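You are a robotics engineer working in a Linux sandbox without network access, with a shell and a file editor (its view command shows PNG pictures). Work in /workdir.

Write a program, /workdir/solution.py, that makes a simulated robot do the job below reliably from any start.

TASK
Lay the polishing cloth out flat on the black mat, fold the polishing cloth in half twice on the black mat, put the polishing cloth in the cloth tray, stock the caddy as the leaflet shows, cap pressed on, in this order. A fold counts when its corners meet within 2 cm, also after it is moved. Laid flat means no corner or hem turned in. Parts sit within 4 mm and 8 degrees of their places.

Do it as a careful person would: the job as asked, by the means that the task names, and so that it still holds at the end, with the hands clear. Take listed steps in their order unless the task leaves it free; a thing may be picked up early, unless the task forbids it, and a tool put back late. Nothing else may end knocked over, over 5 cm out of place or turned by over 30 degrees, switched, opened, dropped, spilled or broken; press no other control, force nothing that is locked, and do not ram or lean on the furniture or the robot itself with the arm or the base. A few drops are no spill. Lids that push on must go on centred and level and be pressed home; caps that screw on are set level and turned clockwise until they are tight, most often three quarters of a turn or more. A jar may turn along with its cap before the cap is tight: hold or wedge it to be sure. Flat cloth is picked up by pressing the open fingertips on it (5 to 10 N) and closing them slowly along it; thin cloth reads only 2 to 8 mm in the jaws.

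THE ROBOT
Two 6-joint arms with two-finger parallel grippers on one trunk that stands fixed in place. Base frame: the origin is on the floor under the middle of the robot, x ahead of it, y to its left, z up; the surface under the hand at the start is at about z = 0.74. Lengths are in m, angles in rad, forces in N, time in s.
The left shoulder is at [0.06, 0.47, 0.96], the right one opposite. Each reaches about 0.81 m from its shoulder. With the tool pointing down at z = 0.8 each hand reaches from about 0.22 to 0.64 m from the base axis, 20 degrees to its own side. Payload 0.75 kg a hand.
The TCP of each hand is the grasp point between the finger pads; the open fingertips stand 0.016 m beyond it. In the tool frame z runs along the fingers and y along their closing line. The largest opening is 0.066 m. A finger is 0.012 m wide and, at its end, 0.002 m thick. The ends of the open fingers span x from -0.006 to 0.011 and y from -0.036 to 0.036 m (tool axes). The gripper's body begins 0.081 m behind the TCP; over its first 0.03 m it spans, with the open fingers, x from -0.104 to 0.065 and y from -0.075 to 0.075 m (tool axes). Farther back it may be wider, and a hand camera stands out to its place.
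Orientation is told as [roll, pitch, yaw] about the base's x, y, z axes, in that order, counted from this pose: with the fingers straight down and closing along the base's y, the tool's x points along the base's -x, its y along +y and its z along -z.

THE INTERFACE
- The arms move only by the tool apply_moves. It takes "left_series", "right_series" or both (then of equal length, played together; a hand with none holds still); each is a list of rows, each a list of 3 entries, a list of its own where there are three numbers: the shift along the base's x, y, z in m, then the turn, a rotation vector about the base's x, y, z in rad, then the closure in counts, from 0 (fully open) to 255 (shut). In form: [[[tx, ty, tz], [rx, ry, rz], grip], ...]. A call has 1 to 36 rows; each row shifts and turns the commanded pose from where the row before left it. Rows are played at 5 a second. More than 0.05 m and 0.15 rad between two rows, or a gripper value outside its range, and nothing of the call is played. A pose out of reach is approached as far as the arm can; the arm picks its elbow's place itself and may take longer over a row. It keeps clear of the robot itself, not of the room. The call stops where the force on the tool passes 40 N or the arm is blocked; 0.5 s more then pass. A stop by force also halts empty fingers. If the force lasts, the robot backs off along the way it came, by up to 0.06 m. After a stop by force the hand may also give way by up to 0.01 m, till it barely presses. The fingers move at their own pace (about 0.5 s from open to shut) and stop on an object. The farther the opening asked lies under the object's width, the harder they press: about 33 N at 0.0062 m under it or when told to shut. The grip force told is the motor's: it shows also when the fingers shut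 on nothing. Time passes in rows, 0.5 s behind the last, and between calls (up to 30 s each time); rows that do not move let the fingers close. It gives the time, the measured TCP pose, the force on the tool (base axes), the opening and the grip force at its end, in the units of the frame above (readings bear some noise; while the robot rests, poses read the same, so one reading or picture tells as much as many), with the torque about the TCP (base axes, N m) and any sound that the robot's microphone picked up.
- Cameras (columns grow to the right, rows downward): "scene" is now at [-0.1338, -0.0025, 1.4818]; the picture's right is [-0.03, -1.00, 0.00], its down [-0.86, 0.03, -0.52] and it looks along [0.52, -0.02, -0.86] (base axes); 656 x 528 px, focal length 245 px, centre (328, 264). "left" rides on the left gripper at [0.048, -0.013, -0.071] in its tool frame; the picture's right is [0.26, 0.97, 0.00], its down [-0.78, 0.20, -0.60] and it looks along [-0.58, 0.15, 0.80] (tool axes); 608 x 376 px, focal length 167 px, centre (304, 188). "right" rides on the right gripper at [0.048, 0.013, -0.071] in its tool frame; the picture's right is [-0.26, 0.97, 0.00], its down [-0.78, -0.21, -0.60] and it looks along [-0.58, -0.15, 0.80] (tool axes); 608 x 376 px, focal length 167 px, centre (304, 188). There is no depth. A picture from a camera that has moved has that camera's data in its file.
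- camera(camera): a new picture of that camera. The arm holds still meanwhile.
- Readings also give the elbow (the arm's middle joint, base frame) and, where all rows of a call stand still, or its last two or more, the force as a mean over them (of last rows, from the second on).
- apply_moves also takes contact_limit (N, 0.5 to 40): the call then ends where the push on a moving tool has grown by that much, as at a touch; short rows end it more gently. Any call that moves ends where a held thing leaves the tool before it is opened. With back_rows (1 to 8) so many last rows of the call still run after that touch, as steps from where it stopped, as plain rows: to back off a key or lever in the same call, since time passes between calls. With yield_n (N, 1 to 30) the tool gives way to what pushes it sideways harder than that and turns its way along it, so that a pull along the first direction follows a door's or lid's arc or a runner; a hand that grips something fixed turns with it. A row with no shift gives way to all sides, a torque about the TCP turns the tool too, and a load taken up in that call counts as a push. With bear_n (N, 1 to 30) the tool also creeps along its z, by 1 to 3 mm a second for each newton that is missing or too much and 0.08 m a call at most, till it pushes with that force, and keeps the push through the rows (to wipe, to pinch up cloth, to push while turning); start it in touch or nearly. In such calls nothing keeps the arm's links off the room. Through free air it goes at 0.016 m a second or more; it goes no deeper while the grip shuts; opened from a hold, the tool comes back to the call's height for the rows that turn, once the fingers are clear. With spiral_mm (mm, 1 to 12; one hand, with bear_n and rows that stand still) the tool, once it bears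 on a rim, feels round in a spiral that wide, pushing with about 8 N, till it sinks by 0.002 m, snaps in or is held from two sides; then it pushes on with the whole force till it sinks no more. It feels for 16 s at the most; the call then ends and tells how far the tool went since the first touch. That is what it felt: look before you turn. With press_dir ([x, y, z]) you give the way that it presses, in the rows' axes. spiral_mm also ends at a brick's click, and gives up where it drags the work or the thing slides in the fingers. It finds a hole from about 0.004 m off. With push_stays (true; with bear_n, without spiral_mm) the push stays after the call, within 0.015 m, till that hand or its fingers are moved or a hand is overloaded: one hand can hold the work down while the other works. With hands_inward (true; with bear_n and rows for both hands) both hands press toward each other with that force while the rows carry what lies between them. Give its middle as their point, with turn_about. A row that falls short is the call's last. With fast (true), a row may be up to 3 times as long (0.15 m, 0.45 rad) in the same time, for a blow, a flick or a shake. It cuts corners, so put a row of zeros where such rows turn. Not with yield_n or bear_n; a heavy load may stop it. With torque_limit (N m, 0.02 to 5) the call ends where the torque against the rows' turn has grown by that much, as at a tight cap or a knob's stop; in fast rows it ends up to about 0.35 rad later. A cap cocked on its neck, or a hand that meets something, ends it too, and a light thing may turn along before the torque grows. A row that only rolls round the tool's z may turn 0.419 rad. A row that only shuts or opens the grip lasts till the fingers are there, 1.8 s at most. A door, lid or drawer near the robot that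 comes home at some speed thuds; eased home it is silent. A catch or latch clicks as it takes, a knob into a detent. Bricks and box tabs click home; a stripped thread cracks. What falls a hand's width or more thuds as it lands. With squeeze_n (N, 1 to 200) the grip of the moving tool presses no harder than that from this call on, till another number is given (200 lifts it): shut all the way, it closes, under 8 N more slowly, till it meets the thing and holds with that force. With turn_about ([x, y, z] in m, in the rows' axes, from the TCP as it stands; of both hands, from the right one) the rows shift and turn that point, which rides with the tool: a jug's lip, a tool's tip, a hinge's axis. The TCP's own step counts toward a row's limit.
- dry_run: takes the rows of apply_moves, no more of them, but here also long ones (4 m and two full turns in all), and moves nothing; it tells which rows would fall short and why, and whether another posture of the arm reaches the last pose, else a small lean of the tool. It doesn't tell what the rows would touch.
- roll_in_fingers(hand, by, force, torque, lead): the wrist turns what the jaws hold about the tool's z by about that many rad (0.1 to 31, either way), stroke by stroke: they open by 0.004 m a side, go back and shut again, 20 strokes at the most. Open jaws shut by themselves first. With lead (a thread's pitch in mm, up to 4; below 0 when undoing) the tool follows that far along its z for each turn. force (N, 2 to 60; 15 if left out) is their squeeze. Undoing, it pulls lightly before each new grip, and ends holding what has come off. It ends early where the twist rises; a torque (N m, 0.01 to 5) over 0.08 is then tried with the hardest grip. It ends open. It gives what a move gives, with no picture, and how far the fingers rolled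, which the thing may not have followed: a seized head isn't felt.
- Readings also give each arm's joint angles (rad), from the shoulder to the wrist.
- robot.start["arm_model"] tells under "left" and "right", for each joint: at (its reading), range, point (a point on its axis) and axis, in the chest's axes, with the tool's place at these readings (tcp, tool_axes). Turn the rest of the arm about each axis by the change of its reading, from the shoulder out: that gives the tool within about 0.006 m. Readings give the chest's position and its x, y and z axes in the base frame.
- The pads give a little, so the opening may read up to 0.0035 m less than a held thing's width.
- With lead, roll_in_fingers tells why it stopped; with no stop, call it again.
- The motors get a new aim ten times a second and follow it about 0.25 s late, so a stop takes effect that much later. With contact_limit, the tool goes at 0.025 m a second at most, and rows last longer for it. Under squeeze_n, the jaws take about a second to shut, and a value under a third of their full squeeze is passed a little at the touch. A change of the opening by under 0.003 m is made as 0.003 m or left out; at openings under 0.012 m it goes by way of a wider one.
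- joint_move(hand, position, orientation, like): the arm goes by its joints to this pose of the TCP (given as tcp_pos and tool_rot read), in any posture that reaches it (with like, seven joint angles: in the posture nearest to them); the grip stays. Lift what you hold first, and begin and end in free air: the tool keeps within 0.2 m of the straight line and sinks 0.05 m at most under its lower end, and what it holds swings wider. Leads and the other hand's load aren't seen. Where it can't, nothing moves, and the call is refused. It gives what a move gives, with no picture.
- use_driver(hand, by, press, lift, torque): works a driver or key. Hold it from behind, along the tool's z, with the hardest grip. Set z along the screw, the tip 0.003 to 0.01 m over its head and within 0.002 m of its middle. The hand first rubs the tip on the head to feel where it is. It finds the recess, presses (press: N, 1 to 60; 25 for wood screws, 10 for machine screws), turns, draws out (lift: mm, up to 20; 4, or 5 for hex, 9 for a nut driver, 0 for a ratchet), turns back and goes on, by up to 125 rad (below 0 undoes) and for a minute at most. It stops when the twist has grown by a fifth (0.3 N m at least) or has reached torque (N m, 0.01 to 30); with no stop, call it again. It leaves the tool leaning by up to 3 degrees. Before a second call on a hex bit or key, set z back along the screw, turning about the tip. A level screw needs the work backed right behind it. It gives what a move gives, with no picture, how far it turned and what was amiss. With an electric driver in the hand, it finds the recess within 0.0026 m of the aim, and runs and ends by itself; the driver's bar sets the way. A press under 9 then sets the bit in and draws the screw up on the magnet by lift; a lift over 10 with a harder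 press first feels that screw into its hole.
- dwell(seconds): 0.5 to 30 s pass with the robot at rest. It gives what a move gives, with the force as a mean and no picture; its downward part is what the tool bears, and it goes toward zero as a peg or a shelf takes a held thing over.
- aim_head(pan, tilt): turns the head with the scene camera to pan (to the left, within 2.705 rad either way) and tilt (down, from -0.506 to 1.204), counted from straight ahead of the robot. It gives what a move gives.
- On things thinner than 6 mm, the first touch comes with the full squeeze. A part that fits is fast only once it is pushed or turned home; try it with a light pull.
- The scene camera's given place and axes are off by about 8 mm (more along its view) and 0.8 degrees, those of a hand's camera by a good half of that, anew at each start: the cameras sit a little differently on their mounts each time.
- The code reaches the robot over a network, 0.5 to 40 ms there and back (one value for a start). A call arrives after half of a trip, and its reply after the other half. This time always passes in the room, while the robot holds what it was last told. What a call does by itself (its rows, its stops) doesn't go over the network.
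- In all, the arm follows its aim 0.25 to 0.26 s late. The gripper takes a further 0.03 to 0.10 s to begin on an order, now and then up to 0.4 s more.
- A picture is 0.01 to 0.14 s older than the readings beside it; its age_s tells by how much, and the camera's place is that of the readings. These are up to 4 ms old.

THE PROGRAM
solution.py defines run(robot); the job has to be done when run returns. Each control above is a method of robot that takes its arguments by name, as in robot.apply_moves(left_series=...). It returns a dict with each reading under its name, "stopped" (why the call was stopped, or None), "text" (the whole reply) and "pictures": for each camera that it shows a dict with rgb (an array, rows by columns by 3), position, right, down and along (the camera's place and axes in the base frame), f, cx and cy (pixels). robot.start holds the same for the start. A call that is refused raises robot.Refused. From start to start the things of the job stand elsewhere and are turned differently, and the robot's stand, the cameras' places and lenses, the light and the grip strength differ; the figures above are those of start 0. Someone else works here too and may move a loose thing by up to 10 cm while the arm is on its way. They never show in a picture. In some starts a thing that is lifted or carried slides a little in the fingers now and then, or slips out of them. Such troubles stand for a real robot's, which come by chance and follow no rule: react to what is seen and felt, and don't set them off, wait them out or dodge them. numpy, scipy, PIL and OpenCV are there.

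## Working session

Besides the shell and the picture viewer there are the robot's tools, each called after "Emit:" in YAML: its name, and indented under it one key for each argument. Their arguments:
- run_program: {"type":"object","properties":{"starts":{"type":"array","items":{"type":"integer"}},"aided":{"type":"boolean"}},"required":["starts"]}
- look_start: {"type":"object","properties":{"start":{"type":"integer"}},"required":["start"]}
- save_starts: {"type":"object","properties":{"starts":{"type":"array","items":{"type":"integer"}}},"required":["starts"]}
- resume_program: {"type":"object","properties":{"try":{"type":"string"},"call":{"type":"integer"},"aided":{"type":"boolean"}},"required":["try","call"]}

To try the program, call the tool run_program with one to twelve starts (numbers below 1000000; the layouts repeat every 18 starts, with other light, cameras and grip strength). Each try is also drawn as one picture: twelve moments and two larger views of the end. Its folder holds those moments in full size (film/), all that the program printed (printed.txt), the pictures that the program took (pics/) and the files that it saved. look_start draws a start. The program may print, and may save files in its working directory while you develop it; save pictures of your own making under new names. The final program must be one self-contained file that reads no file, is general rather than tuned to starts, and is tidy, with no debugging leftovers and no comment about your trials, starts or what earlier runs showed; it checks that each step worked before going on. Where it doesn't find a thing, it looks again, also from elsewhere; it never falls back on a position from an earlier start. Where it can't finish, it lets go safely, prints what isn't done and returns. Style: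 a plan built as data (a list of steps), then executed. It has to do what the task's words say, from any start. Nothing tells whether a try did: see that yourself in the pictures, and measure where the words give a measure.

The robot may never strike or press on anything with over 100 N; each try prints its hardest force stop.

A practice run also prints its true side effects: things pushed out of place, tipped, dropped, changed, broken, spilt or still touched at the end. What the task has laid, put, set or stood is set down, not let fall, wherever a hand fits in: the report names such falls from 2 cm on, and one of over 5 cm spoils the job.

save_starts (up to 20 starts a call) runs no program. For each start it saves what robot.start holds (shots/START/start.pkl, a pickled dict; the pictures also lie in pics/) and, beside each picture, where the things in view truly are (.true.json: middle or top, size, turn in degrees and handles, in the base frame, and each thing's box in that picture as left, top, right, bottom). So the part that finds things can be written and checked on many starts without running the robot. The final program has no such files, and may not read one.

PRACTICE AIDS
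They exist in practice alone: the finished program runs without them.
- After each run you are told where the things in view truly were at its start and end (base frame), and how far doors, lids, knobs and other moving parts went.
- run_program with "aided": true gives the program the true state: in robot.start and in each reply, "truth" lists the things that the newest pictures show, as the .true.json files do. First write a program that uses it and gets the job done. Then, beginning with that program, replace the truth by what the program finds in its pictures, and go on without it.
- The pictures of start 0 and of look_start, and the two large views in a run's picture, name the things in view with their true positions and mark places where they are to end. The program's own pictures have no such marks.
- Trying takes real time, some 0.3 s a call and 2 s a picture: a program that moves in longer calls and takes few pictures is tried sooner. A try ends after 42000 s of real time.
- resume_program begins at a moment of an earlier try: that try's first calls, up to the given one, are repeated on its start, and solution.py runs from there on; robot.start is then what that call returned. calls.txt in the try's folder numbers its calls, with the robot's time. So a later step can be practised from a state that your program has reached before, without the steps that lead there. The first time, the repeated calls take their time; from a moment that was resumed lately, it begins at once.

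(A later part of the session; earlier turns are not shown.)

```bash
cd /workdir; cat dev/src/40_cloth.py
```

```text
# ---------------------------------------------------------------- handling the cloth

CLOTH_SIDE = 0.30
CLOTH_IN_JAWS = 0.0009
PINCH_OPENING = 0.048
PINCH_FORCE = [8.0]
DRAG_REACH = 0.69
STROKE_REACH = 0.71
FRONT = 0.29
OPEN_AREA = 0.07


@dataclass
class Hold:
    """A pinch: its place, the tool's yaw and lean, and what it costs the arm."""
    arm: Arm
    point: np.ndarray
    yaw: float
    lean: float
    cost: float = 0.0

    def pose(self, height=0.0):
        axes = tool_axes(self.yaw, self.lean)
        return self.point + height * UP - axes @ FINGERTIP, axes

    def balls(self):
        return self.arm.balls(self.arm.inverse(*self.pose()), PINCH_OPENING)


def surface_under(room, point):
    return at_height(point, MAT_TOP if room.mat_margin(point) > -0.02 else TABLE)


def holds_at(arm, point, across, twist=0.0):
    """The ways to pinch at a point with the jaws closing about along `across`, best first."""
    holds = []
    for side, off, lean in itertools.product((-1, 1), np.unique([-twist, -twist / 2, 0.0, twist / 2, twist]),
                                             np.arange(-0.7, 0.75, 0.1)):
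        hold = Hold(arm, point, bearing(across) + side * np.pi / 2 + off, lean)
        hold.cost = (max(arm.strain(hold.pose(h)) for h in (0.0, 0.03)) + 2 * abs(lean) + 2 * abs(off)
                     + 0.1 * abs(wrap(hold.yaw - arm.outward(point))))
        if np.isfinite(hold.cost):
            holds.append(hold)
    return sorted(holds, key=lambda hold: hold.cost)


def hold_pair(lefts, rights):
    """The best two pinches that keep the hands apart, with their cost."""
    shapes = {id(hold): hold.balls() for hold in lefts[:40] + rights[:40]}
    for pair in sorted(itertools.product(lefts[:40], rights[:40]), key=lambda p: p[0].cost + p[1].cost):
        if gap_between(*(shapes[id(hold)] for hold in pair)) > 0.02:
            return list(pair), pair[0].cost + pair[1].cost
    return None, np.inf


def pinch(rig, holds, opening=PINCH_OPENING):
    """Presses the open fingertips on the cloth and gathers it between them."""
    for attempt in range(3):
        empty = [hold for hold in holds if attempt == 0 or hold.arm.width < CLOTH_IN_JAWS]
        for hold in empty:
            hold.arm.grip = closure(opening + 0.006 * attempt)
        if attempt == 0:
            rig.swing({h.arm: h.arm.within_reach(h.point + 0.09 * UP, h.pose()[1]) for h in holds})
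        else:
            rig.follow({h.arm: [h.pose(0.025)] for h in empty}, 0.008)
        low = {hold.arm: hold.pose(0.007) for hold in empty}
        rig.follow({arm: [pose] for arm, pose in low.items()}, 0.018)
        rig.settle(low, 0.001, 3)
        rig.press(low, PINCH_FORCE[0] + 2 * attempt)
        rig.nudge({arm: 0 * UP for arm in low}, 255, rows=7)
        rig.ease(low)
        note('pinch', *[f'{h.arm.name[0]} w{h.arm.width * 1e3:.1f}' for h in empty])
        if all(hold.arm.width > CLOTH_IN_JAWS for hold in holds):
            return
    rig.open_to([hold.arm for hold in holds], opening)
    raise Failed("the fingers did not pick the cloth up")


def carry(rig, routes, pace=0.018):
    """Takes the fingertips through their places and axes; the cloth must stay in the jaws."""
    for station in zip(*routes.values()):
        goals = {arm: [arm.within_reach(*pose)] for arm, pose in zip(routes, station)}
        for _ in range(3):
            stopped = rig.follow(goals, pace)
            if any(arm.width < CLOTH_IN_JAWS / 2 for arm in routes):
                raise Failed("the cloth slipped out of the fingers")
            if not stopped:
                break
            if "left the tool" not in stopped:
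                raise Failed("a hand struck something")


def spread(rig, outward):
    """Lets go with the fingertips on the mat, so that they smooth the pinch out."""
    rig.press(outward, 5.0)
    rig.nudge({arm: way * PINCH_OPENING / 2 for arm, way in outward.items()}, closure(PINCH_OPENING), rows=5)
    rig.ease(outward)


def tauten(rig, most):
    """Parts the hands till the cloth between them is taut; gives their span."""
    span = apart(rig.left.tip, rig.right.tip)
    while span < most:
        line = unit(at_height(rig.left.tip - rig.right.tip, 0.0))
        carry(rig, {arm: [(arm.tip + arm.side * 0.004 * line, arm.pose[1])] for arm in rig.arms.values()})
        before, span = span, apart(rig.left.tip, rig.right.tip)
        if span < before + 0.003 or (rig.right.force - rig.left.force) @ line > 2 * 6.0:
            break
    note('span', round(span, 3))
    return span


def hang_and_lay(rig, holds, turned, end, way, length):
    """Lifts the cloth till it hangs free, turns it, and draws it down along `way` till the middle
    of the hands is at `end`. Two hands keep it taut."""
    top = MAT_TOP + length + 0.04 + max(0.0, end[2] - MAT_TOP - 0.012)
    start = at_height(end - (length + 0.025) * way, top)
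    middle = at_height(np.mean([hold.point for hold in holds], 0), top)
    spokes = [at_height(hold.point - middle, 0.0) for hold in holds]

    def go(stations, pace):
        carry(rig, {hold.arm: [(point + rot_z(angle) @ spoke, tool_axes(hold.yaw + angle, hold.lean))
                               for point, angle in stations] for hold, spoke in zip(holds, spokes)}, pace)

    go([(middle, 0.0)], 0.02)
    if len(holds) == 2:
        span = tauten(rig, apart(*spokes) + 0.006)
        spokes = [span / 2 * unit(spoke) for spoke in spokes]
    shares = np.linspace(0, 1, 2 + int(abs(turned) / 0.3))[1:]
    go([(middle + share * (start - middle), share * turned) for share in shares], 0.02)
    rig.call("dwell", seconds=0.5); peek(rig)
    low = end - 0.008 * way + 0.014 * UP
    go([(point, turned) for point in np.linspace(start - 0.02 * UP, low, 3)] + [(end, turned)], 0.015)


def best_place(cloth, room, yaw):
    """Where on the mat the open cloth has most room."""
    free = cloth.free_mat(room)
    side = np.linspace(-1, 1, 31)
    border = np.r_[[(a, b, 0) for a in side for b in (-1, 1)], [(a, b, 0) for a in (-1, 1) for b in side]]
    border = border @ rot_z(yaw).T * CLOTH_SIDE / 2
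    steps = np.arange(-0.06, 0.061, 0.005)
    places = room.mat + np.array([(x, y, 0.0) for x in steps for y in steps])
    clear = cloth.plan.at(free, places[:, None] + border).min(1)
    liked = room.mat + [-0.03, 0.0, 0.0]
    return places[np.argmax(np.minimum(clear, 0.03) - 0.1 * np.linalg.norm(places - liked, axis=1))]


def drag(job, cloth, goal):
    """Draws the cloth by its leading hem, raised so that it clears the mat's edge."""
    rig, room = job.rig, job.room
    way = max(quarters(room.mat_yaw), key=lambda n: n @ (goal - cloth.middle))
    normal = max(quarters(cloth.yaw), key=lambda n: n @ way)
    point = surface_under(room, cloth.rim(cloth.middle, way) - 0.02 * normal)
    length = (goal - point) @ way + (0.0 if cloth.area > OPEN_AREA else CLOTH_SIDE / 2)
    options = []
    for arm in rig.arms.values():
        steps = [s for s in np.linspace(0, max(length, 0.05), 41) if apart(point + s * way, arm.shoulder) < DRAG_REACH]
        for hold in holds_at(arm, point, np.cross(UP, normal), 0.3)[:1] if steps else ():
            options.append((max(steps) - 0.02 * hold.cost, max(steps), hold))
    if not options:
        raise Failed("the cloth is out of reach")
    _, length, hold = max(options, key=lambda option: option[0])
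    pinch(rig, [hold], 0.045)
    axes = tool_axes(hold.yaw)
    carry(rig, {hold.arm: [(at_height(point + share * length * way, MAT_TOP + height), axes)
                           for share, height in ((0.15, RAISE[0]), (0.7, RAISE[0]), (1.0, 0.01))]}, 0.02)
    spread(rig, {hold.arm: 0 * UP})
RAISE = [0.03]


def stroke_routes(lines):
    """Each hand's poses along its line, or None where they are out of reach or the hands would meet."""
    if any(apart(point, arm.shoulder) > STROKE_REACH for arm, line in lines.items() for point in line):
        return None
    for yaws in itertools.product((0.0, 1.3, -1.3), repeat=2):
        if any(yaw and min(point[0] for point in line) < FRONT for yaw, line in zip(yaws, lines.values())):
            continue
        try:
            routes = {arm: [arm.within_reach(point, tool_axes(yaw)) for point in line]
                      for yaw, (arm, line) in zip(yaws, lines.items())}
        except Failed:
            continue
        shapes = [[arm.balls(arm.inverse(*pose), 0.0) for pose in route] for arm, route in routes.items()]
        if min(gap_between(a, b) for a, b in zip(*shapes)) > 0.02:
            return routes
    return None


def corner_strokes(job, cloth, goal):
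    """Strokes that take the two corners that lag most toward their places round `goal`."""
    rig, room = job.rig, job.room
    normals = quarters(room.mat_yaw)
    wanted = goal + (normals + np.roll(normals, 1, 0)) * CLOTH_SIDE / 2
    lags = [(wanted - cloth.corners)[[k, (k + 1) % 4]].mean(0) @ normals[k] for k in range(4)]
    partly_off = room.mat_margin(cloth.corners[[0, 3]]).min() < -0.02 and lags[1] > 0.03
    usable = cloth.plan.places[(cloth.depth > 0.011) & (cloth.free_mat(room, 0.02) > 0.028)]
    for k in [1] if partly_off else np.argsort(lags)[::-1][:2]:
        ends = [k, (k + 1) % 4]
        if not len(usable):
            break
        starts = np.array([at_height(usable[np.linalg.norm(usable - c, axis=1).argmin()], MAT_TOP)
                           for c in cloth.corners[ends]])
        offsets = (starts - at_height_all(cloth.corners[ends], MAT_TOP))
        if np.linalg.norm(offsets, axis=1).max() > 0.08:
            continue
        goals = wanted[ends] + offsets @ rot_z(room.mat_yaw - cloth.yaw).T
        if partly_off:
            goals += min(0.0, (starts[0] - goals[0]) @ normals[2]) * normals[2]
        for share, arms in itertools.product(np.arange(1.0, 0.19, -0.05), itertools.permutations(rig.arms.values())):
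            routes = stroke_routes({arm: np.linspace(a, a + share * (b - a), 4) for arm, a, b in zip(arms, starts, goals)})
            if routes:
                note('edge', k, mm(lags), 'share %.2f' % share, mm(np.linalg.norm(offsets, axis=1)))
                return routes
    return None
def at_height_all(p, z): return np.c_[p[:, :2], np.full(len(p), z)]


def stroke(rig, routes):
    """Presses the shut fingertips on the cloth and slides it with them."""
    for arm in routes:
        arm.grip = closure(0.004)
    rig.swing({arm: arm.within_reach(place + axes @ FINGERTIP + 0.08 * UP, axes)
               for arm, ((place, axes), *_) in routes.items()})
    low = {arm: (route[0][0] + 0.008 * UP, route[0][1]) for arm, route in routes.items()}
    rig.follow({arm: [pose] for arm, pose in low.items()}, 0.018)
    rig.settle(low, 0.0015, 2)
    rig.press(routes, 5.0)
    heights = {arm: (arm.place - route[0][0])[2] * UP for arm, route in routes.items()}
    stopped = rig.follow({arm: [(place + heights[arm], axes) for place, axes in route[1:]]
                          for arm, route in routes.items()}, 0.012, bear_n=3, press_dir=[0, 0, -1])
    note('stroke', mm([d[2] for d in heights.values()]), [(a.name[0], mm(a.place - r[-1][0])) for a, r in routes.items()])
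    for arm in routes:
        arm.push = np.zeros(6)
    rig.nudge(dict.fromkeys(routes, 0.025 * UP))
    if stopped:
        raise Failed("a hand struck something")


def lay_flat(job):
    for attempt in range(MAXTRY[0]):
        cloth = Cloth(job.overview(), job.room)
        goal = best_place(cloth, job.room, job.room.mat_yaw)
        on_mat = cloth.plan.at(cloth.free_mat(job.room), cloth.outline).min() > 0.006
        report(job, cloth, on_mat)
        if cloth.is_flat and on_mat and apart(cloth.centre, goal) < 0.02:
            return cloth
        try:
            if routes := corner_strokes(job, cloth, goal):
                stroke(job.rig, routes)
            else:
                drag(job, cloth, goal)
        except Failed as trouble:
            print("Laying the cloth out again:", trouble)
            let_cloth_go(job)
    raise Failed("the cloth does not lie flat")
MAXTRY = [8]


def let_cloth_go(job):
    """Lowers whatever cloth is in the jaws to the mat, and opens them."""
    rig = job.rig
    holding = [arm for arm in rig.arms.values() if arm.grip == 255 and arm.width > CLOTH_IN_JAWS / 2]
    if holding:
        rig.follow({arm: [arm.within_reach(at_height(arm.tip + [0.05, 0, 0], MAT_TOP + 0.025), arm.pose[1])]
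                    for arm in holding}, 0.02)
    rig.open_to(rig.arms.values(), PINCH_OPENING)


def middle_holds(rig, cloth, inset, attitudes):
    """Pinches at both ends of the cloth's middle line; `attitudes` gives each hand's yaw and lean."""
    near_left, near_right, far_right, far_left = cloth.corners
    sides = (near_left + far_left) / 2, (near_right + far_right) / 2
    line = unit(sides[0] - sides[1])
    return [Hold(arm, at_height(cloth.rim(side - 0.03 * arm.side * line, arm.side * line), MAT_TOP)
                 - inset * arm.side * line - 0.004 * np.cross(line, UP), bearing(line) - np.pi / 2 + yaw, lean)
            for arm, side, (yaw, lean) in zip(rig.arms.values(), sides, attitudes)]


def halves(rig, hold, inset):
    """How far the hem reaches from the shut fingers, toward the robot and away from it."""
    view, tip, lengths = rig.look(hold.arm), hold.arm.tip, []
    for way in (-1, 1):
        corner = tip + [way * 0.128, hold.arm.side * inset, 0.0]
        plan = Plan(view, MAT_TOP + 0.0015, corner - 0.06, corner + 0.06)
        parts = blobs(is_yellow(plan.rgb), 500)
        if not parts:
            return None
        outline = plan.outline(parts[0])
        lengths.append(way * (outline[np.argmax(outline @ [way, hold.arm.side, 0.0])] - tip)[0])
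    return lengths


def fold(job, cloth, inset, attitudes, end, way):
    """Both hands take the cloth's middle line up and lay the hanging halves down on each other."""
    rig = job.rig
    holds = middle_holds(rig, cloth, inset, attitudes)
    pinch(rig, holds)
    measure(job, holds, inset)
    turned = wrap(bearing(way) + np.pi / 2 - bearing(holds[0].point - holds[1].point))
    turned = (turned + np.pi / 4) % np.pi - np.pi / 4
    hang_and_lay(rig, holds, turned, at_height(end, MAT_TOP + 0.012), way, CLOTH_SIDE / 2 - PINCH_OPENING / 2)
    rig.open_to(rig.arms.values(), 0.03)


def fold_once(job, cloth):
    _, right, ahead, _ = quarters(job.room.mat_yaw)
    end = np.array([job.room.mat[0] - 0.02, min(cloth.centre[1] - 0.07, -0.14), 0.0])
    fold(job, cloth, 0.022, ((-np.pi / 2, 0.35), (-np.pi / 2, 0.2)), end, right)


def fold_again(job, cloth):
    _, _, ahead, _ = quarters(job.room.mat_yaw)
    fold(job, cloth, 0.018, ((-np.pi / 2, 0.6), (np.pi / 2, 0.6)), cloth.centre + 0.04 * ahead, ahead)
```

```bash
cd /workdir; cat dev/src/20_calib.py dev/src/25_survey.py dev/src/30_see.py
```

```text
# ---------------------------------------------------------------- cameras

class View:
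    """A picture with the true place of its camera."""

    def __init__(self, rig, arm, picture):
        self.rig, self.arm = rig, arm
        self.rgb = np.asarray(picture["rgb"])
        self.f, self.centre = picture["f"], np.array([picture["cx"], picture["cy"]]) - 0.5
        self.given = np.asarray(picture["position"], float), picture_axes(picture)
        if arm:
            axes = self.given[1] @ arm.mount[1].T
            self.joints = arm.refine(arm.joints, self.given[0] - axes @ arm.mount[0], axes)
            self.width = arm.width
        self.place, self.axes = self.pose()

    def pose(self, error=None):
        if self.arm:
            return self.arm.camera_pose(self.joints, error)
        e = self.rig.scene_error if error is None else error
        return self.given[0] + e[:3], turn(e[3:]) @ self.given[1]

    def pixels(self, points):
        c = (np.asarray(points) - self.place) @ self.axes
        return self.centre + self.f * c[..., :2] / np.maximum(c[..., 2:], 1e-3)

    def rays(self, pixels):
        c = (np.asarray(pixels, float) - self.centre) / self.f
        return np.concatenate([c, np.ones_like(c[..., :1])], -1) @ self.axes.T

    def on_level(self, pixels, z):
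        d = self.rays(pixels)
        return self.place + d * (z - self.place[2]) / np.minimum(d[..., 2:], -1e-3)

    def shows(self, pixels, margin=2):
        size = np.array(self.rgb.shape[1::-1])
        return ((pixels >= margin) & (pixels < size - 1 - margin)).all(-1)


def sample(image, pixels):
    return ndimage.map_coordinates(image, [pixels[..., 1], pixels[..., 0]], order=1, mode="nearest")


def edge_points(channel, strength, blur=1.0):
    """Places of steepest rise, finer than a pixel, with the way of the rise."""
    smooth = cv2.GaussianBlur(channel.astype(np.float32), (0, 0), blur)
    slope = np.dstack([cv2.Sobel(smooth, cv2.CV_32F, 1, 0), cv2.Sobel(smooth, cv2.CV_32F, 0, 1)]) / 8
    size = np.linalg.norm(slope, axis=2)
    v, u = np.nonzero(size[4:-4, 4:-4] > strength)
    v, u = v + 4, u + 4
    points, normals, peak = np.c_[u, v].astype(float), slope[v, u] / size[v, u, None], size[v, u]
    before, after = sample(size, points - normals), sample(size, points + normals)
    points += normals * (0.5 * (before - after) / np.minimum(before - 2 * peak + after, -1e-6))[:, None]
    keep = (peak > before) & (peak >= after)
    return points[keep], normals[keep]


def colours_at(rgb, pixels):
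    smooth = cv2.GaussianBlur(rgb.astype(np.float32), (0, 0), 0.8)
    return np.stack([sample(smooth[..., k], pixels) for k in range(3)], -1)


def is_green(c):
    return (c[..., 1] > 1.22 * c[..., 0]) & (c[..., 1] > 1.15 * c[..., 2])


def table_outline(view, hidden=None):
    """Where the green top ends: pixels, the way into the green, and whether it meets the mat."""
    rgb = view.rgb.astype(np.float32)
    points, normals = edge_points(rgb[..., 1] - rgb[..., 0], 3.0)
    inner, outer = colours_at(rgb, points + 3 * normals), colours_at(rgb, points - 3 * normals)
    keep = is_green(inner) & (outer[:, 1] < 1.15 * outer[:, 0])
    if hidden is not None:
        keep &= sample(hidden.astype(np.float32), points) < 0.5
    dark = (outer.max(1) < 0.95 * inner[:, 1]) & (outer[:, 2] > 0.72 * outer[:, 0])
    return points[keep], normals[keep], dark[keep]


class Room:
    """The mat and the table's edges: x, y, yaw of the mat; near, far, right, left, yaw of the top."""

    def __init__(self, numbers):
        self.numbers = np.array(numbers, float)
        x, y, self.mat_yaw, self.near, self.far, self.right, self.left, yaw = self.numbers
        self.mat = np.array([x, y, MAT_TOP])
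        square = np.array([[-1, -1, 0], [1, -1, 0], [1, 1, 0], [-1, 1, 0]]) * MAT_SIDE / 2
        self.mat_corners = self.mat + square @ rot_z(self.mat_yaw).T
        self.top_corners = np.array([[self.near, self.right, TABLE], [self.near, self.left, TABLE],
                                     [self.far, self.left, TABLE], [self.far, self.right, TABLE]]) @ rot_z(yaw).T

    def edges(self):
        rings = self.mat_corners, self.top_corners
        return np.concatenate(rings), np.concatenate([np.roll(r, -1, 0) for r in rings])

    def mat_margin(self, points):
        """How far inside the mat's edge the points lie."""
        local = (np.asarray(points)[..., :2] - self.mat[:2]) @ rot_z(self.mat_yaw)[:2, :2]
        return MAT_SIDE / 2 - np.abs(local).max(-1)


def edge_planes(room, pose):
    """The room's edges as the camera sees them: both ends, and the plane through them."""
    a, b = ((ends - pose[0]) @ pose[1] for ends in room.edges())
    planes = np.cross(a, b)
    return a, b, planes / np.hypot(planes[:, 0], planes[:, 1])[:, None]


def match_edges(view, outline, room, pose, gate):
    """Pairs outline points with the room's edges: their rays, the edges' numbers, their weights."""
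    points, normals, dark = outline
    rays = np.c_[points - view.centre, np.full(len(points), view.f)]
    a, b, planes = edge_planes(room, pose)
    fits = ((rays @ np.cross(planes, a).T > 0) & (rays @ np.cross(b, planes).T > 0)
            & (normals @ planes[:, :2].T > 0.95))
    fits[:, :4] &= dark[:, None]
    miss = np.where(fits, np.abs(rays @ planes.T), np.inf)
    keep = miss.min(1) < gate
    edge, miss = miss.argmin(1)[keep], miss.min(1)[keep]
    crowd = np.maximum(np.bincount(edge, minlength=8)[edge] / 40, 1)
    return rays[keep], edge, 1 / np.sqrt(crowd * (1 + (3 * miss / gate) ** 2))


def rough_room(view):
    """First idea of the mat and the table from the head's picture."""
    points, normals, dark = table_outline(view)
    places = view.on_level(points, TABLE)
    ways = view.on_level(points + normals, TABLE) - places
    ways /= np.linalg.norm(ways, axis=1, keepdims=True)

    def line(axis, sign, chosen):
        values = places[chosen & (sign * ways[:, axis] > 0.8) & (np.abs(places).max(1) < 1.5), axis]
        if len(values) < 20:
            raise Failed("the table's edges are not in view")
        return values[np.argmax([(np.abs(values - v) < 0.012).sum() for v in values])]

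    every = np.ones(len(points), bool)
    near, right, left = line(0, 1, places[:, 0] < 0.4), line(1, 1, ~dark), line(1, -1, places[:, 1] > 0.3)
    far = line(0, -1, every & (places[:, 0] > 0.8))
    rim = dark & (places[:, 0] > near + 0.012) & (places[:, 1] > right + 0.03) & (places[:, 1] < left - 0.03)
    best = None
    for yaw in np.radians(np.arange(-44, 46, 2)):
        local, local_ways = places[rim] @ rot_z(yaw), ways[rim] @ rot_z(yaw)
        middle, votes = np.zeros(3), 0
        for axis in (0, 1):
            along = np.abs(local_ways[:, axis]) > 0.9
            guesses = local[along, axis] - np.sign(local_ways[along, axis]) * MAT_SIDE / 2
            if len(guesses):
                support = (np.abs(guesses[:, None] - guesses) < 0.005).sum(1)
                middle[axis], votes = guesses[support.argmax()], votes + support.max()
        if best is None or votes > best[0]:
            best = votes, rot_z(yaw) @ middle, yaw
    if best[0] < 80:
        raise Failed("the mat is not in view")
    return Room([best[1][0], best[1][1], best[2], near, far, right, left, 0.0])


def adjust(rig, room, views, outlines, gates):
    """Fits the cameras' and arms' errors and the room to the edges in all the pictures."""
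    spans = {None: slice(8, 14), rig.left: slice(14, 31), rig.right: slice(31, 48)}
    state = np.r_[room.numbers, rig.scene_error, rig.left.error, rig.right.error]
    prior = np.r_[room.numbers, np.zeros(40)]
    spread = np.r_[[0.05] * 8, [0.008] * 3, [0.014] * 3, ARM_ERROR_SPREAD, ARM_ERROR_SPREAD]
    for gate in gates:
        normal, pull = np.diag(spread ** -2.0), (prior - state) / spread ** 2
        found = {}
        for view, outline in zip(views, outlines):
            span = spans[view.arm]
            rays, edge, weight = match_edges(view, outline, Room(state[:8]), view.pose(state[span]), gate)
            weight = weight * min(1.0, 4 / gate)

            def miss(s):
                return weight * np.einsum("ij,ij->i", rays, edge_planes(Room(s[:8]), view.pose(s[span]))[2][edge])

            now, free = miss(state), np.r_[0:8, span]
            slope = np.stack([(miss(state + d) - now) / 1e-6 for d in 1e-6 * np.eye(48)[free]], 1)
            normal[np.ix_(free, free)] += slope.T @ slope
            pull[free] -= slope.T @ now
            found.setdefault(view.arm, []).append(len(edge) / max(len(outline[0]), 1))
        state = state + np.linalg.solve(normal, pull)
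    rig.scene_error, rig.left.error, rig.right.error = (state[span] for span in spans.values())
    for view in views:
        view.place, view.axes = view.pose()
    return Room(state[:8]), {arm: float(np.mean(shares)) for arm, shares in found.items()}


def finger_shadow(views):
    """Pixels that are dark in all of a hand's pictures."""
    brightest = np.max([cv2.blur(view.rgb[..., 1], (3, 3)) for view in views], 0)
    return cv2.dilate((brightest < 0.45 * np.percentile(brightest, 75)).astype(np.uint8), np.ones((7, 7))) > 0


# ---------------------------------------------------------------- the job's state

# For the left hand, mirrored for the right: x, y, z, yaw from outward, lean, spin.
SURVEY_POSES = (
    (0.36, 0.16, 0.98, -0.1, -0.25, 0.0),
    (0.33, 0.15, 0.93, -0.2, 0.35, 1.0),
    (0.44, 0.13, 0.93, 0.5, 0.10, 2.1),
    (0.53, 0.17, 0.95, -0.7, 0.30, 0.6),
    (0.55, 0.30, 0.94, 0.1, 0.00, -0.9),
    (0.47, 0.20, 0.92, -0.1, 0.45, -2.1),
    (0.38, 0.33, 0.95, -0.8, 0.20, -0.3),
    (0.30, 0.22, 0.96, 0.6, 0.15, -0.7),
)


class Job:
    """The rig and what is known of the room and the things."""

    def __init__(self, robot):
        self.rig = Rig(robot)
        self.room = None

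    def rest_pose(self, arm):
        return np.array([0.2, arm.side * 0.44, 1.03]), tool_axes(-arm.side * 0.2)

    def park(self, *arms):
        """Lifts the hands and takes them out of the head's view of the table."""
        arms = arms or self.rig.arms.values()
        away = [arm for arm in arms if np.linalg.norm(arm.place - self.rest_pose(arm)[0]) > 0.04]
        low = {arm: [arm.within_reach(at_height(arm.tip, 0.9), arm.pose[1])]
               for arm in away if arm.tip[2] < 0.88}
        if low:
            self.rig.follow(low, 0.035)
        if away:
            self.rig.swing({arm: self.rest_pose(arm) for arm in away})

    def overview(self):
        self.park()
        return self.rig.look()


def survey(job):
    """Calibrates cameras and arms on the edges of the mat and the table."""
    rig = job.rig
    rig.call("aim_head", pan=0.0, tilt=0.95)
    scene = job.overview()
    room = rough_room(scene)
    room, _ = adjust(rig, room, [scene], [table_outline(scene)], (10, 6, 4))
    taken = {arm: [] for arm in rig.arms.values()}
    for x, y, z, yaw, lean, spin in SURVEY_POSES:
        goals = {}
        for arm in taken:
            place = np.array([x, arm.side * y, z])
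            axes = tool_axes(arm.outward(place) + arm.side * yaw, lean) @ rot_z(arm.side * spin)
            goals[arm] = place, axes
        rig.swing(goals)
        rig.call("dwell", seconds=0.5)
        for arm, views in taken.items():
            views.append(rig.look(arm))
    views, outlines = [scene], [table_outline(scene)]
    for own in taken.values():
        hidden = finger_shadow(own)
        views += own
        outlines += [table_outline(view, hidden) for view in own]
    job.room, shares = adjust(rig, room, views, outlines, (30, 25, 20, 14, 10, 6, 4, 3, 2, 2, 1.5))
    if min(shares.values()) < 0.25:
        raise Failed("the pictures of the mat and the table do not agree")


# ---------------------------------------------------------------- seeing the things

TRAY_SIDE = 0.22
TRAY_FLOOR = TABLE + 0.004
TRAY_RIM = TABLE + 0.024


class Plan:
    """A picture redrawn as seen from above, on one level."""

    def __init__(self, view, z, low, high, step=0.001):
        self.low, self.step, self.z = np.asarray(low, float)[:2], step, z
        xs, ys = (np.arange(low[k], high[k], step) for k in (0, 1))
        self.places = np.dstack(np.meshgrid(xs, ys, [z], indexing="ij"))
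        pixels = view.pixels(self.places).astype(np.float32)
        self.seen = view.shows(pixels) & ((self.places - view.place) @ view.axes[:, 2] > 0.01)
        self.rgb = cv2.remap(view.rgb, pixels, None, cv2.INTER_CUBIC).astype(np.float32)
        self.rgb[~self.seen] = 0

    def outline(self, mask):
        contours, _ = cv2.findContours(mask.astype(np.uint8), cv2.RETR_EXTERNAL, cv2.CHAIN_APPROX_NONE)
        contour = max(contours, key=cv2.contourArea)[:, 0, ::-1]
        return np.c_[self.low + self.step * contour, np.full(len(contour), self.z)]

    def at(self, image, points):
        cells = (np.asarray(points)[..., :2] - self.low) / self.step
        return ndimage.map_coordinates(image.astype(np.float32), np.moveaxis(cells, -1, 0), order=1)


def table_plan(view, room, z, step=0.001):
    return Plan(view, z, (room.near - 0.01, room.right), (room.far - 0.12, room.left + 0.08), step)


def blobs(mask, least):
    """The mask's connected parts of at least `least` pixels, largest first."""
    count, labels, stats, _ = cv2.connectedComponentsWithStats(mask.astype(np.uint8))
    order = sorted(range(1, count), key=lambda k: -stats[k, 4])
    return [labels == k for k in order if stats[k, 4] >= least]


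def is_yellow(c):
    r, g, b = c[..., 0], c[..., 1], c[..., 2]
    return (g > 0.64 * r) & (g < 1.08 * r) & (b < 0.47 * g) & (r > 40)


def is_white(c):
    return (c[..., 2] > 0.55 * c[..., 0]) & (c[..., 1] < 1.08 * c[..., 0]) & (c[..., 1] > 0.78 * c[..., 0]) & (c[..., 1] > 95)


def box_around(points):
    """The least rectangle round level points: middle, yaw of its first side, and sides."""
    (x, y), sides, angle = cv2.minAreaRect((points[:, :2] * 1000).astype(np.float32))
    return np.array([x / 1000, y / 1000, points[0, 2]]), np.radians(angle), np.array(sides) / 1000


@dataclass
class Tip:
    """A corner of the cloth's outline, the ways of its two edges, and how unlike a hem's corner it is."""
    place: np.ndarray
    ways: list
    doubt: float
    blunt: float


class Cloth:
    """The cloth's outline from above. Its corners run near left, near right, far right, far left."""

    def __init__(self, view, room, z=MAT_TOP + 0.001):
        self.plan = plan = table_plan(view, room, z)
        parts = blobs(is_yellow(plan.rgb), 4000)
        if not parts:
            raise Failed("the cloth is not in view")
        tint = np.minimum(plan.rgb[..., 0], plan.rgb[..., 1]) - plan.rgb[..., 2]
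        rim = cv2.dilate(parts[0].astype(np.uint8), np.ones((5, 5))) > 0
        core = cv2.erode(parts[0].astype(np.uint8), np.ones((7, 7))) > 0
        self.mask = ndimage.binary_fill_holes(blobs(core | rim & (tint > 0.48 * np.median(tint[parts[0]])), 1)[0])
        self.outline = plan.outline(self.mask)
        self.area = self.mask.sum() * plan.step ** 2
        self.middle = plan.places[self.mask].mean(0)
        self.centre, yaw, sides = box_around(self.outline)
        quarter = int(np.round(yaw / (np.pi / 2)))
        self.yaw, self.sides = yaw - quarter * np.pi / 2, np.roll(sides, quarter)
        self.ahead, self.leftward = heading(self.yaw), heading(self.yaw + np.pi / 2)
        self.depth = ndimage.distance_transform_edt(self.mask) * plan.step
        if self.area < OPEN_AREA:
            self.yaw = room.mat_yaw
        diagonals = quarters(self.yaw) + np.roll(quarters(self.yaw), 1, 0)
        self.corners = np.array([self.outline[np.argmax(self.outline @ d)] + 0.001 * d for d in diagonals])

    @property
    def is_flat(self):
        """All four corners are out, and no hem is turned in."""
        edges = np.roll(self.corners, -1, 0) - self.corners
        lengths = np.linalg.norm(edges, axis=1)
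        inside = np.abs(np.cross(self.outline[:, None] - self.corners, edges)[..., 2] / lengths).min(1)
        square = [tip.place for tip in self.tips() if tip.doubt < 1.6]
        return (lengths.min() > 0.285 and self.area > 0.086 and inside.max() < 0.016
                and all(any(apart(corner, place) < 0.01 for place in square) for corner in self.corners))

    def tips(self):
        """Points of the outline that look like a corner of the hem."""
        smooth = ndimage.gaussian_filter1d(self.outline, 1.5, axis=0, mode="wrap")
        run = np.r_[0.0, np.cumsum(np.linalg.norm(np.diff(smooth, axis=0), axis=1))]
        ring = np.stack([np.interp(np.arange(0.0, run[-1], 0.001), run, c) for c in smooth.T], 1)
        back, on = np.roll(ring, 24, 0) - ring, np.roll(ring, -24, 0) - ring
        sense = np.sign(np.cross(ring, np.roll(ring, -1, 0))[:, 2].sum())
        angles = np.arctan2(sense * np.cross(on, back)[:, 2], (on * back).sum(1)) % (2 * np.pi)
        tips = []
        for k in np.nonzero((angles == ndimage.minimum_filter1d(angles, 41, mode="wrap")) & (angles < 2.25))[0]:
            legs = [ring[(k + side * np.arange(7, 38)) % len(ring)] for side in (-1, 1)]
            ways = [unit(leg[-8:].mean(0) - leg[:8].mean(0)) for leg in legs]
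            bent = sum(np.std(np.cross(leg, way)[:, 2]) for leg, way in zip(legs, ways))
            doubt = abs(np.arccos(np.clip(ways[0] @ ways[1], -1, 1)) - np.pi / 2) / 0.35 + bent / 0.002
            steps = np.linalg.lstsq(np.c_[ways[0], -ways[1]], legs[1].mean(0) - legs[0].mean(0), rcond=None)[0]
            blunt = np.linalg.norm(ring - legs[0].mean(0) - steps[0] * ways[0], axis=1).min()
            tips.append(Tip(ring[k] - 0.002 * unit(ways[0] + ways[1]), ways, doubt, blunt))
        return tips

    def free_mat(self, room, beyond=0.0):
        """For each place of the plan, how far it is from the mat's edge and from other things."""
        plan = self.plan
        inside = room.mat_margin(plan.places) > 0
        bare = inside & ~ndimage.binary_dilation(self.mask, iterations=5)
        bright = plan.rgb.max(-1)
        things = ndimage.binary_opening(bare & (bright > 1.9 * np.percentile(bright[bare], 30)), iterations=3)
        things |= ndimage.binary_opening(~inside & ~self.mask & is_white(plan.rgb), iterations=3)
        return ndimage.distance_transform_edt((room.mat_margin(plan.places) > -beyond) & ~things) * plan.step

    def rim(self, start, way):
        """Where a line from a point in the cloth leaves it."""
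        line = start + np.arange(0.0, 0.45, 0.001)[:, None] * way
        return line[np.nonzero(self.plan.at(self.mask, line) > 0.5)[0].max(initial=0)]




def find_tray(view, room):
    """The tray's middle on its floor, and its yaw."""
    plan = Plan(view, TRAY_RIM, (room.near - 0.01, room.right + 0.01), (0.7, room.mat[1]), 0.002)
    white = ndimage.binary_fill_holes(ndimage.binary_closing(is_white(plan.rgb), iterations=2))
    for part in blobs(cv2.morphologyEx(white.astype(np.uint8), cv2.MORPH_OPEN, np.ones((21, 21))), 8000):
        middle, yaw, sides = box_around(plan.outline(part))
        if np.abs(sides - TRAY_SIDE).max() < 0.03:
            return at_height(middle, TRAY_FLOOR), (yaw + np.pi / 4) % (np.pi / 2) - np.pi / 4
    raise Failed("the tray is not in view")
```

```bash
cd /workdir; cat dev/dbg.py dev/xh.py dev/x16.py dev/build.py dev/zoom.py dev/zl.py dev/sheet.py dev/c13.py dev/t2.py
```

```text
import pickle, time, os
np.set_printoptions(precision=4, suppress=True, linewidth=170)
TRUTH = {}
NCALL = [0]
def note_truth(r):
    for t in r.get('truth') or []:
        TRUTH[t['name'] + ('*' if 'top' in t else '')] = t
class Spy:
    def __init__(self, robot):
        self.robot, self.start, self.Refused = robot, robot.start, robot.Refused
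        note_truth(robot.start)
    def __getattr__(self, name):
        def f(**kw):
            r = getattr(self.robot, name)(**kw)
            NCALL[0] += 1
            note_truth(r)
            if r.get('stopped'): print('   [call %d stopped: %s]' % (NCALL[0], str(r['stopped'])[:150]))
            return r
        return f
def mine(job, p):
    m = TRUTH['black mat*']['top']
    return job.room.mat + (np.asarray(p) - m) @ rot_z(job.room.mat_yaw).T
def cloth_truth(job, tag=''):
    t = TRUTH['polishing cloth']
    c = mine(job, t['own_corners'])
    print(tag, 'call', NCALL[0], 'open', t['lies_open'], 'top', t['top_z'], 'corners', np.round(c, 3).tolist(), 'clock %.0f' % (time.time() - T0))
    return c
def save_state(job):
    r = job.rig
    d = {k: v for k, v in vars(job).items() if k not in ('rig', 'room')}
    pickle.dump((job.room.numbers, r.scene_error, {h: (a.error, a.mount, a.lead, a.grip) for h, a in r.arms.items()}, TRUTH, NCALL[0]), open('state%d.pkl' % NCALL[0], 'wb'))
def load_state(robot, path):
    room, se, arms, tr, NCALL[0] = pickle.load(open(path, 'rb'))
    TRUTH.update(tr)
    rb = Spy(robot)
    st = dict(pickle.load(open('/workdir/shots/0/start.pkl', 'rb')))
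    real = rb.start
    rb.start = st
    job = Job(rb)
    job.room, job.rig.scene_error = Room(room), se
    for h, a in job.rig.arms.items():
        a.error, a.mount, a.lead, a.grip = arms[h]
        if 'left_width' in real: a.read(real)
    job.rig.call('dwell', seconds=0.5)
    return job
T0 = time.time()
def run(robot):
    import traceback
    try: main(robot)
    except Exception as e:
        print('ERR', repr(e), [f'{f.name}:{f.lineno}' for f in traceback.extract_tb(e.__traceback__)][1:])
def mm(v): return (np.asarray(v) * 1e3).round().astype(int).tolist()
def note(*a): print(' ', *a)
PEEK = [False]
def peek(rig):
    if PEEK[0]:
        rig.look(); print('   corners', [mm(np.array(c) - [0, 0, .742]) for c in TRUTH['polishing cloth']['own_corners']])
def variant():
    for i in range(100):
        try:
            os.close(os.open('/workdir/v/lock%d' % i, os.O_CREAT | os.O_EXCL)); return i
        except FileExistsError: pass
def tip_pose(tip, axes): return tip - axes @ FINGERTIP, axes
def report(job, cl, on_mat): save_state(job)
def truth(job): return mine(job, TRUTH['polishing cloth']['own_corners'])
def gaps(job, tag, lim=0.1):
    t = TRUTH['polishing cloth']; c = truth(job)
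    P = [(i, j) for i in range(4) for j in range(i) if np.linalg.norm(c[i] - c[j]) < lim]
    worst = max([np.linalg.norm(c[i] - c[j]) for i, j in P] or [9])
    print(tag, NCALL[0], t['top_z'], 'WORST', mm(worst), [mm(c[i] - c[j])[:2] for i, j in P] if len(P) < 4 else [mm(p - c.mean(0))[:2] for p in c]); save_state(job)
def measure(job, holds, inset):
    out = []
    for h in holds:
        L = halves(job.rig, h, inset); c = truth(job); tip = h.arm.tip
        own = c[np.abs(c[:, 1] - tip[1]) < 0.07]
        out.append((mm(L) if L else None, mm(np.sort(own[:, 0] - tip[0]))))
    print('  halves', *out)
def to_tray(job, cl, view, V):
    rig = job.rig; R = rig.right
    tray, yaw = find_tray(view, job.room)
    nl, nr, fr, fl = cl.corners
    if V % 3 == 0:
        out = unit(nl - fr); p = nl - 0.042 * out; across = out; length = 0.15; lead = 0.106 - 0.025
    elif V % 3 == 1:
        out = unit(nl + nr - fl - fr); p = cl.rim(cl.middle, out) - 0.036 * out; across = out; length = 0.095; lead = 0.075 - 0.02
    else:
        out = unit(fl + fr - nl - nr); p = cl.rim(cl.middle, out) - 0.03 * out; across = out; length = 0.10; lead = 0.075 - 0.015
    hold = holds_at(R, at_height(p, MAT_TOP + .002), across)[0]
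    pinch(rig, [hold])
    turned = yaw - cl.yaw
    way = rot_z(turned) @ out
    hang_and_lay(rig, [hold], turned, tray + lead * way + 0.022 * UP, way, length)
    rig.follow({R: [(R.place - 0.01 * UP, R.pose[1])]})
    rig.open_to([R], 0.03)
def main(robot):
    global note
    V = variant(); print('variant', V % 3)
    job = Job(Spy(robot)); rig = job.rig
    keep, note = note, lambda *a: None
    survey(job)
    cl = lay_flat(job); note = keep
    fold_once(job, cl)
    cl = Cloth(job.overview(), job.room); gaps(job, 'fold1')
    fold_again(job, cl)
    view = job.overview(); cl = Cloth(view, job.room); gaps(job, 'fold2')
    to_tray(job, cl, view, V)
    job.overview(); gaps(job, 'tray')
import sys,glob
src=''.join(open(f).read() for f in sorted(glob.glob('/workdir/dev/src/*.py')))
open('/workdir/dev/lib.py','w').write(src)
if len(sys.argv)>1:
    extra=''.join('\n\n'+open('/workdir/dev/'+a).read() for a in sys.argv[1:] if a!='final')
    open('/workdir/solution.py','w').write(src.rstrip('\n')+'\n'+extra)
import sys,glob,cv2,numpy as np,os,json
# zoom.py run first last [cols]: scene pictures cropped to the mat
d=sys.argv[1];lo,hi=int(sys.argv[2]),int(sys.argv[3]);cols=int(sys.argv[4]) if len(sys.argv)>4 else 4
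fs=[f for r in d.split(',') for f in sorted(glob.glob(f'/workdir/runs/{r}/pics/*.png'),key=lambda f:int(os.path.basename(f).split('_')[0])) if lo<=int(os.path.basename(f).split('_')[0])<=hi]
ims=[];W,H=420,330
for f in fs:
    im=cv2.imread(f)
    if 'scene' in f:
        j=json.load(open(f[:-3]+'json'));s=j['f']/245
        c=np.array([0.42,-0.07,0.8])-j['position'];z=c@j['along'];u=int(328+j['f']*(c@j['right'])/z);v=int(264+j['f']*(c@j['down'])/z)
        w,h=int(76*s),int(60*s);im=im[max(v-h,0):v+h,max(u-w,0):u+w]
    else: im=np.ascontiguousarray(im[::-1,::-1][:,64:544])
    im=cv2.resize(im,(W,H),interpolation=cv2.INTER_CUBIC)
    cv2.putText(im,f.split('/')[3][9:]+':'+os.path.basename(f)[:5],(4,16),0,0.5,(0,0,255),2);ims.append(im)
while len(ims)%cols: ims.append(np.zeros((H,W,3),np.uint8))
cv2.imwrite('/workdir/v/a.png',np.vstack([np.hstack(ims[i:i+cols]) for i in range(0,len(ims),cols)]));print(len(fs))
import sys,glob,cv2,numpy as np,os,json
# zl.py run[,run] i j [cols]: scene pictures (index i..j among scene pics, 0 = first after survey) cropped to cloth start + mat
d=sys.argv[1];lo,hi=int(sys.argv[2]),int(sys.argv[3]);cols=int(sys.argv[4]) if len(sys.argv)>4 else 3
fs=[f for r in d.split(',') for f in sorted(glob.glob(f'/workdir/runs/{r}/pics/*scene.png'),key=lambda f:int(os.path.basename(f).split('_')[0]))[2:][lo:hi]]
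ims=[];W,H=(560,300) if cols<=3 else (420,225)
for f in fs:
    im=cv2.imread(f);j=json.load(open(f[:-3]+'json'));s=j['f']/245
    c=np.array([0.40,0.14,0.76])-j['position'];z=c@j['along'];u=int(328+j['f']*(c@j['right'])/z);v=int(264+j['f']*(c@j['down'])/z)
    w,h=int(118*s),int(63*s);im=im[max(v-h,0):v+h,max(u-w,0):u+w]
    im=cv2.resize(im,(W,H),interpolation=cv2.INTER_CUBIC)
    cv2.putText(im,f.split('/')[3][9:]+':'+os.path.basename(f)[:3],(4,16),0,0.5,(0,0,255),2);ims.append(im)
while len(ims)%cols: ims.append(np.zeros((H,W,3),np.uint8))
cv2.imwrite('/workdir/v/a.png',np.vstack([np.hstack(ims[i:i+cols]) for i in range(0,len(ims),cols)]));print(len(fs))
import sys,glob,cv2,numpy as np,os,json
# usage: sheet.py rundir first [last] [cols] : contact sheet of the program's pictures (scene cropped)
d=sys.argv[1];lo=int(sys.argv[2]);hi=int(sys.argv[3]) if len(sys.argv)>3 else 10**6;cols=int(sys.argv[4]) if len(sys.argv)>4 else 3
only=sys.argv[5] if len(sys.argv)>5 else ''
fs=[f for f in sorted(glob.glob(f'/workdir/runs/{d}/pics/*.png'),key=lambda f:int(os.path.basename(f).split('_')[0])) if lo<=int(os.path.basename(f).split('_')[0])<=hi and only in os.path.basename(f)]
ims=[]
W,H=(608,376) if cols<=3 else (456,282)
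for f in fs:
    im=cv2.imread(f)
    if 'scene' in f:
        j=json.load(open(f[:-3]+'json'));s=j['f']/245
        c=np.array([0.47,-0.03,0.8])-j['position'];z=c@j['along'];u=int(328+j['f']*(c@j['right'])/z);v=int(264+j['f']*(c@j['down'])/z)
        w,h=int(165*s),int(102*s);im=im[max(v-h,0):v+h,max(u-w,0):u+w]
    else: im=np.ascontiguousarray(im[::-1,::-1])
    im=cv2.resize(im,(W,H),interpolation=cv2.INTER_CUBIC)
    cv2.putText(im,os.path.basename(f)[:-4],(4,16),0,0.55,(0,0,255),2);ims.append(im)
while len(ims)%cols: ims.append(np.zeros((H,W,3),np.uint8))
cv2.imwrite('/workdir/v/a.png',np.vstack([np.hstack(ims[i:i+cols]) for i in range(0,len(ims),cols)]));print(len(fs))
# c13.py run:i[:j],run:i ... top-down cloth at saved states (python slice of states), true corners in red
import sys
exec(open('/workdir/dev/t2.py').read().split("if __name__")[0])
out=[]
for spec in sys.argv[1].split(','):
    run,*ij=spec.split(':');S=list(states(run))
    for n,job,v,tr in (S[int(ij[0]):int(ij[1]) if ij[1] else None] if len(ij)>1 else [S[int(ij[0])]]):
        cl=Cloth(v,job.room);im=cl.plan.rgb.clip(0,255).astype(np.uint8).copy()
        px=lambda p:tuple(((p[:2]-cl.plan.low)/cl.plan.step)[::-1].round().astype(int).tolist())
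        m=tr['black mat*']['top'];c=job.room.mat+(np.array(tr['polishing cloth']['own_corners'])-m)@rot_z(job.room.mat_yaw).T
        for p in c: cv2.circle(im,px(p),3,(255,0,0),1)
        u,w=px(cl.centre);im=cv2.getRectSubPix(im,(370,370),(float(u),float(w)))[::-1,::-1].copy()
        cv2.putText(im,f'{run[9:]}:{n} '+('F' if cl.is_flat else 'n'),(4,14),0,.5,(255,0,0),1);out.append(im)
C=min(5,len(out))
while len(out)%C: out.append(out[0]*0)
cv2.imwrite('/workdir/v/a.png',np.vstack([np.hstack(out[i:i+C]) for i in range(0,len(out),C)])[...,::-1])
import sys;sys.path.insert(0,'/workdir/dev')
exec(open('/workdir/solution.py').read())
import c12,glob,json,re
def states(run):
    sts=sorted(glob.glob(f'/workdir/runs/{run}/state*.pkl'),key=lambda f:int(re.findall(r'state(\d+)',f)[0]))
    calls=[int(l.split()[0]) for l in open(f'/workdir/runs/{run}/calls.txt') if 'camera' in l]
    allp=sorted([f for f in glob.glob(f'/workdir/runs/{run}/pics/*.json') if not os.path.basename(f).startswith('000') and 'true' not in f],key=lambda f:int(os.path.basename(f).split('_')[0]))[-len(calls):]
    for st in sts:
        n=int(re.findall(r'state(\d+)',st)[0])
        if n in calls: yield (n,)+c12.load(run,os.path.basename(allp[calls.index(n)])[:-5],st)
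if __name__=='__main__':
  for run in sys.argv[1].split(','):
    for n,job,v,tr in list(states(run))[int(sys.argv[2]):int(sys.argv[3])]:
        cl=Cloth(v,job.room)
        t=time.time();R=corner_strokes(job,cl,best_place(cl,job.room,job.room.mat_yaw))
        print(run,n,round(time.time()-t,1),R and {a.name[0]:(mm(r[0][0][:2]),mm(r[-1][0][:2])) for a,r in R.items()})
```

View /workdir/start0/pics/000_scene.png

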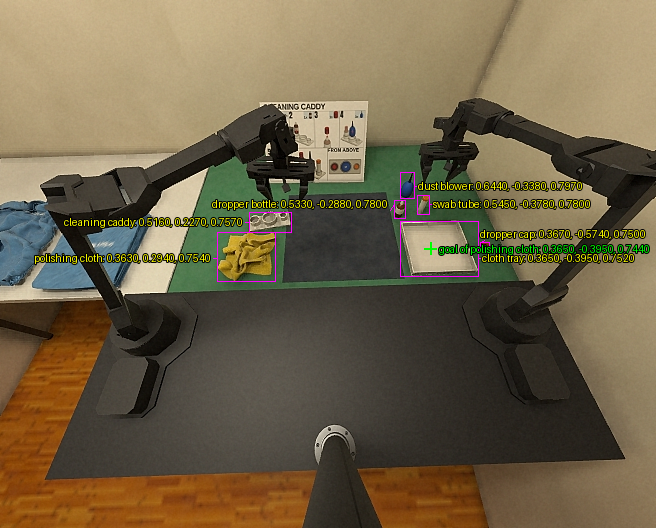

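```bash
cd /workdir; for r in 023_start1 023_start3 023_start6 023_start10 023_start12; do echo $r; cat runs/$r/printed.txt | cut -c1-220; done; cd dev; python3 c13.py 023_start1:-3:,023_start3:-3:,023_start6:-3:,023_start10:-3:,023_start12:-3:
```

```text
023_start1
variant 2
  pinch l w2.3 r w2.3
  halves ([102, 141], [-124, 141]) ([115, 151], [-116, 146])
  span 0.262
fold1 99 0.763 WORST 39 [[9, 27], [7, 38]]
  pinch l w2.3 r w2.5
  halves ([119, 120], [-133, -120, 127, 133]) ([175, 187], [])
  span 0.129
fold2 122 0.779 WORST 83 [[-18, -22], [2, -37], [10, 14], [6, 46]]
  pinch r w2.1
tray 143 0.788 WORST 32 [[-13, -4], [-3, -11], [9, -6], [6, 21]]
023_start3
variant 1
   [call 83 stopped: stopped in row 6 (right hand): the held thing left the tool; the commanded pose is now the measured one]
  pinch l w2.5 r w2.5
  halves ([118, 130], [-117, 131]) ([121, 133], [-121, 131])
  span 0.26
fold1 104 0.774 WORST 42 [[11, 18], [11, 41]]
   [call 113 stopped: stopped in row 6 (right hand): the held thing left the tool; the commanded pose is now the measured one]
  pinch l w2.3 r w1.7
  halves ([110, 103], [-161, -131, 134, 142]) ([188, 186], [])
  span 0.127
fold2 128 0.778 WORST 91 [[91, 2], [-4, 14]]
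  pinch r w4.9
tray 149 0.792 WORST 59 [[9, -6], [66, -21], [-34, 18], [-40, 9]]
023_start6
variant 1
  pinch l w2.3 r w2.3
  halves ([123, 144], [-123, 144]) ([118, 133], [-118, 131])
  span 0.267
fold1 104 0.761 WORST 34 [[9, 32], [12, 32]]
  pinch l w2.0 r w2.3
  halves ([133, 102], [-157, -134, 133, 140]) ([139, 159], [])
  span 0.134
fold2 127 0.776 WORST 96 [[-38, -43], [26, -46], [15, 43], [-4, 45]]
  pinch r w2.3
tray 146 0.794 WORST 43 [[-6, 41]]
023_start10
variant 2
  pinch l w2.0 r w2.3
  halves ([120, 123], [-122, 144]) ([188, 126], [-121, 124])
  span 0.255
fold1 98 0.76 WORST 41 [[20, 3], [22, 35]]
   [call 105 stopped: stopped in row 6 (right hand): the held thing left the tool; the commanded pose is now the measured one]
  pinch l w2.3 r w3.5
  halves (None, [-156, -115, 139, 140]) ([137, 164], [151])
  span 0.128
fold2 120 0.781 WORST 97 [[-40, -35], [34, -34], [4, 16], [2, 53]]
   [call 127 stopped: stopped in row 6 (right hand): the held thing left the tool; the commanded pose is now the measured one]
  pinch r w2.3
tray 140 0.774 WORST 85 [[-24, -36], [23, -17], [-8, 10], [9, 43]]
023_start12
variant 0
   [call 45 stopped: stopped in row 6 (left hand): the held thing left the tool; the commanded pose is now the measured one]
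  pinch l w2.2 r w2.4
  halves ([130, 128], [-136, 130]) ([132, 138], [-132, 135])
  span 0.261
fold1 117 0.763 WORST 21 [[2, 21], [3, 13]]
  pinch l w2.8 r w2.1
  halves (None, [-149, -122, 132, 150]) ([188, 186], [])
  span 0.134
fold2 143 0.78 WORST 30 [[13, 27]]
  pinch r w3.8
tray 163 0.797 WORST 40 [[-3, 40]]
```

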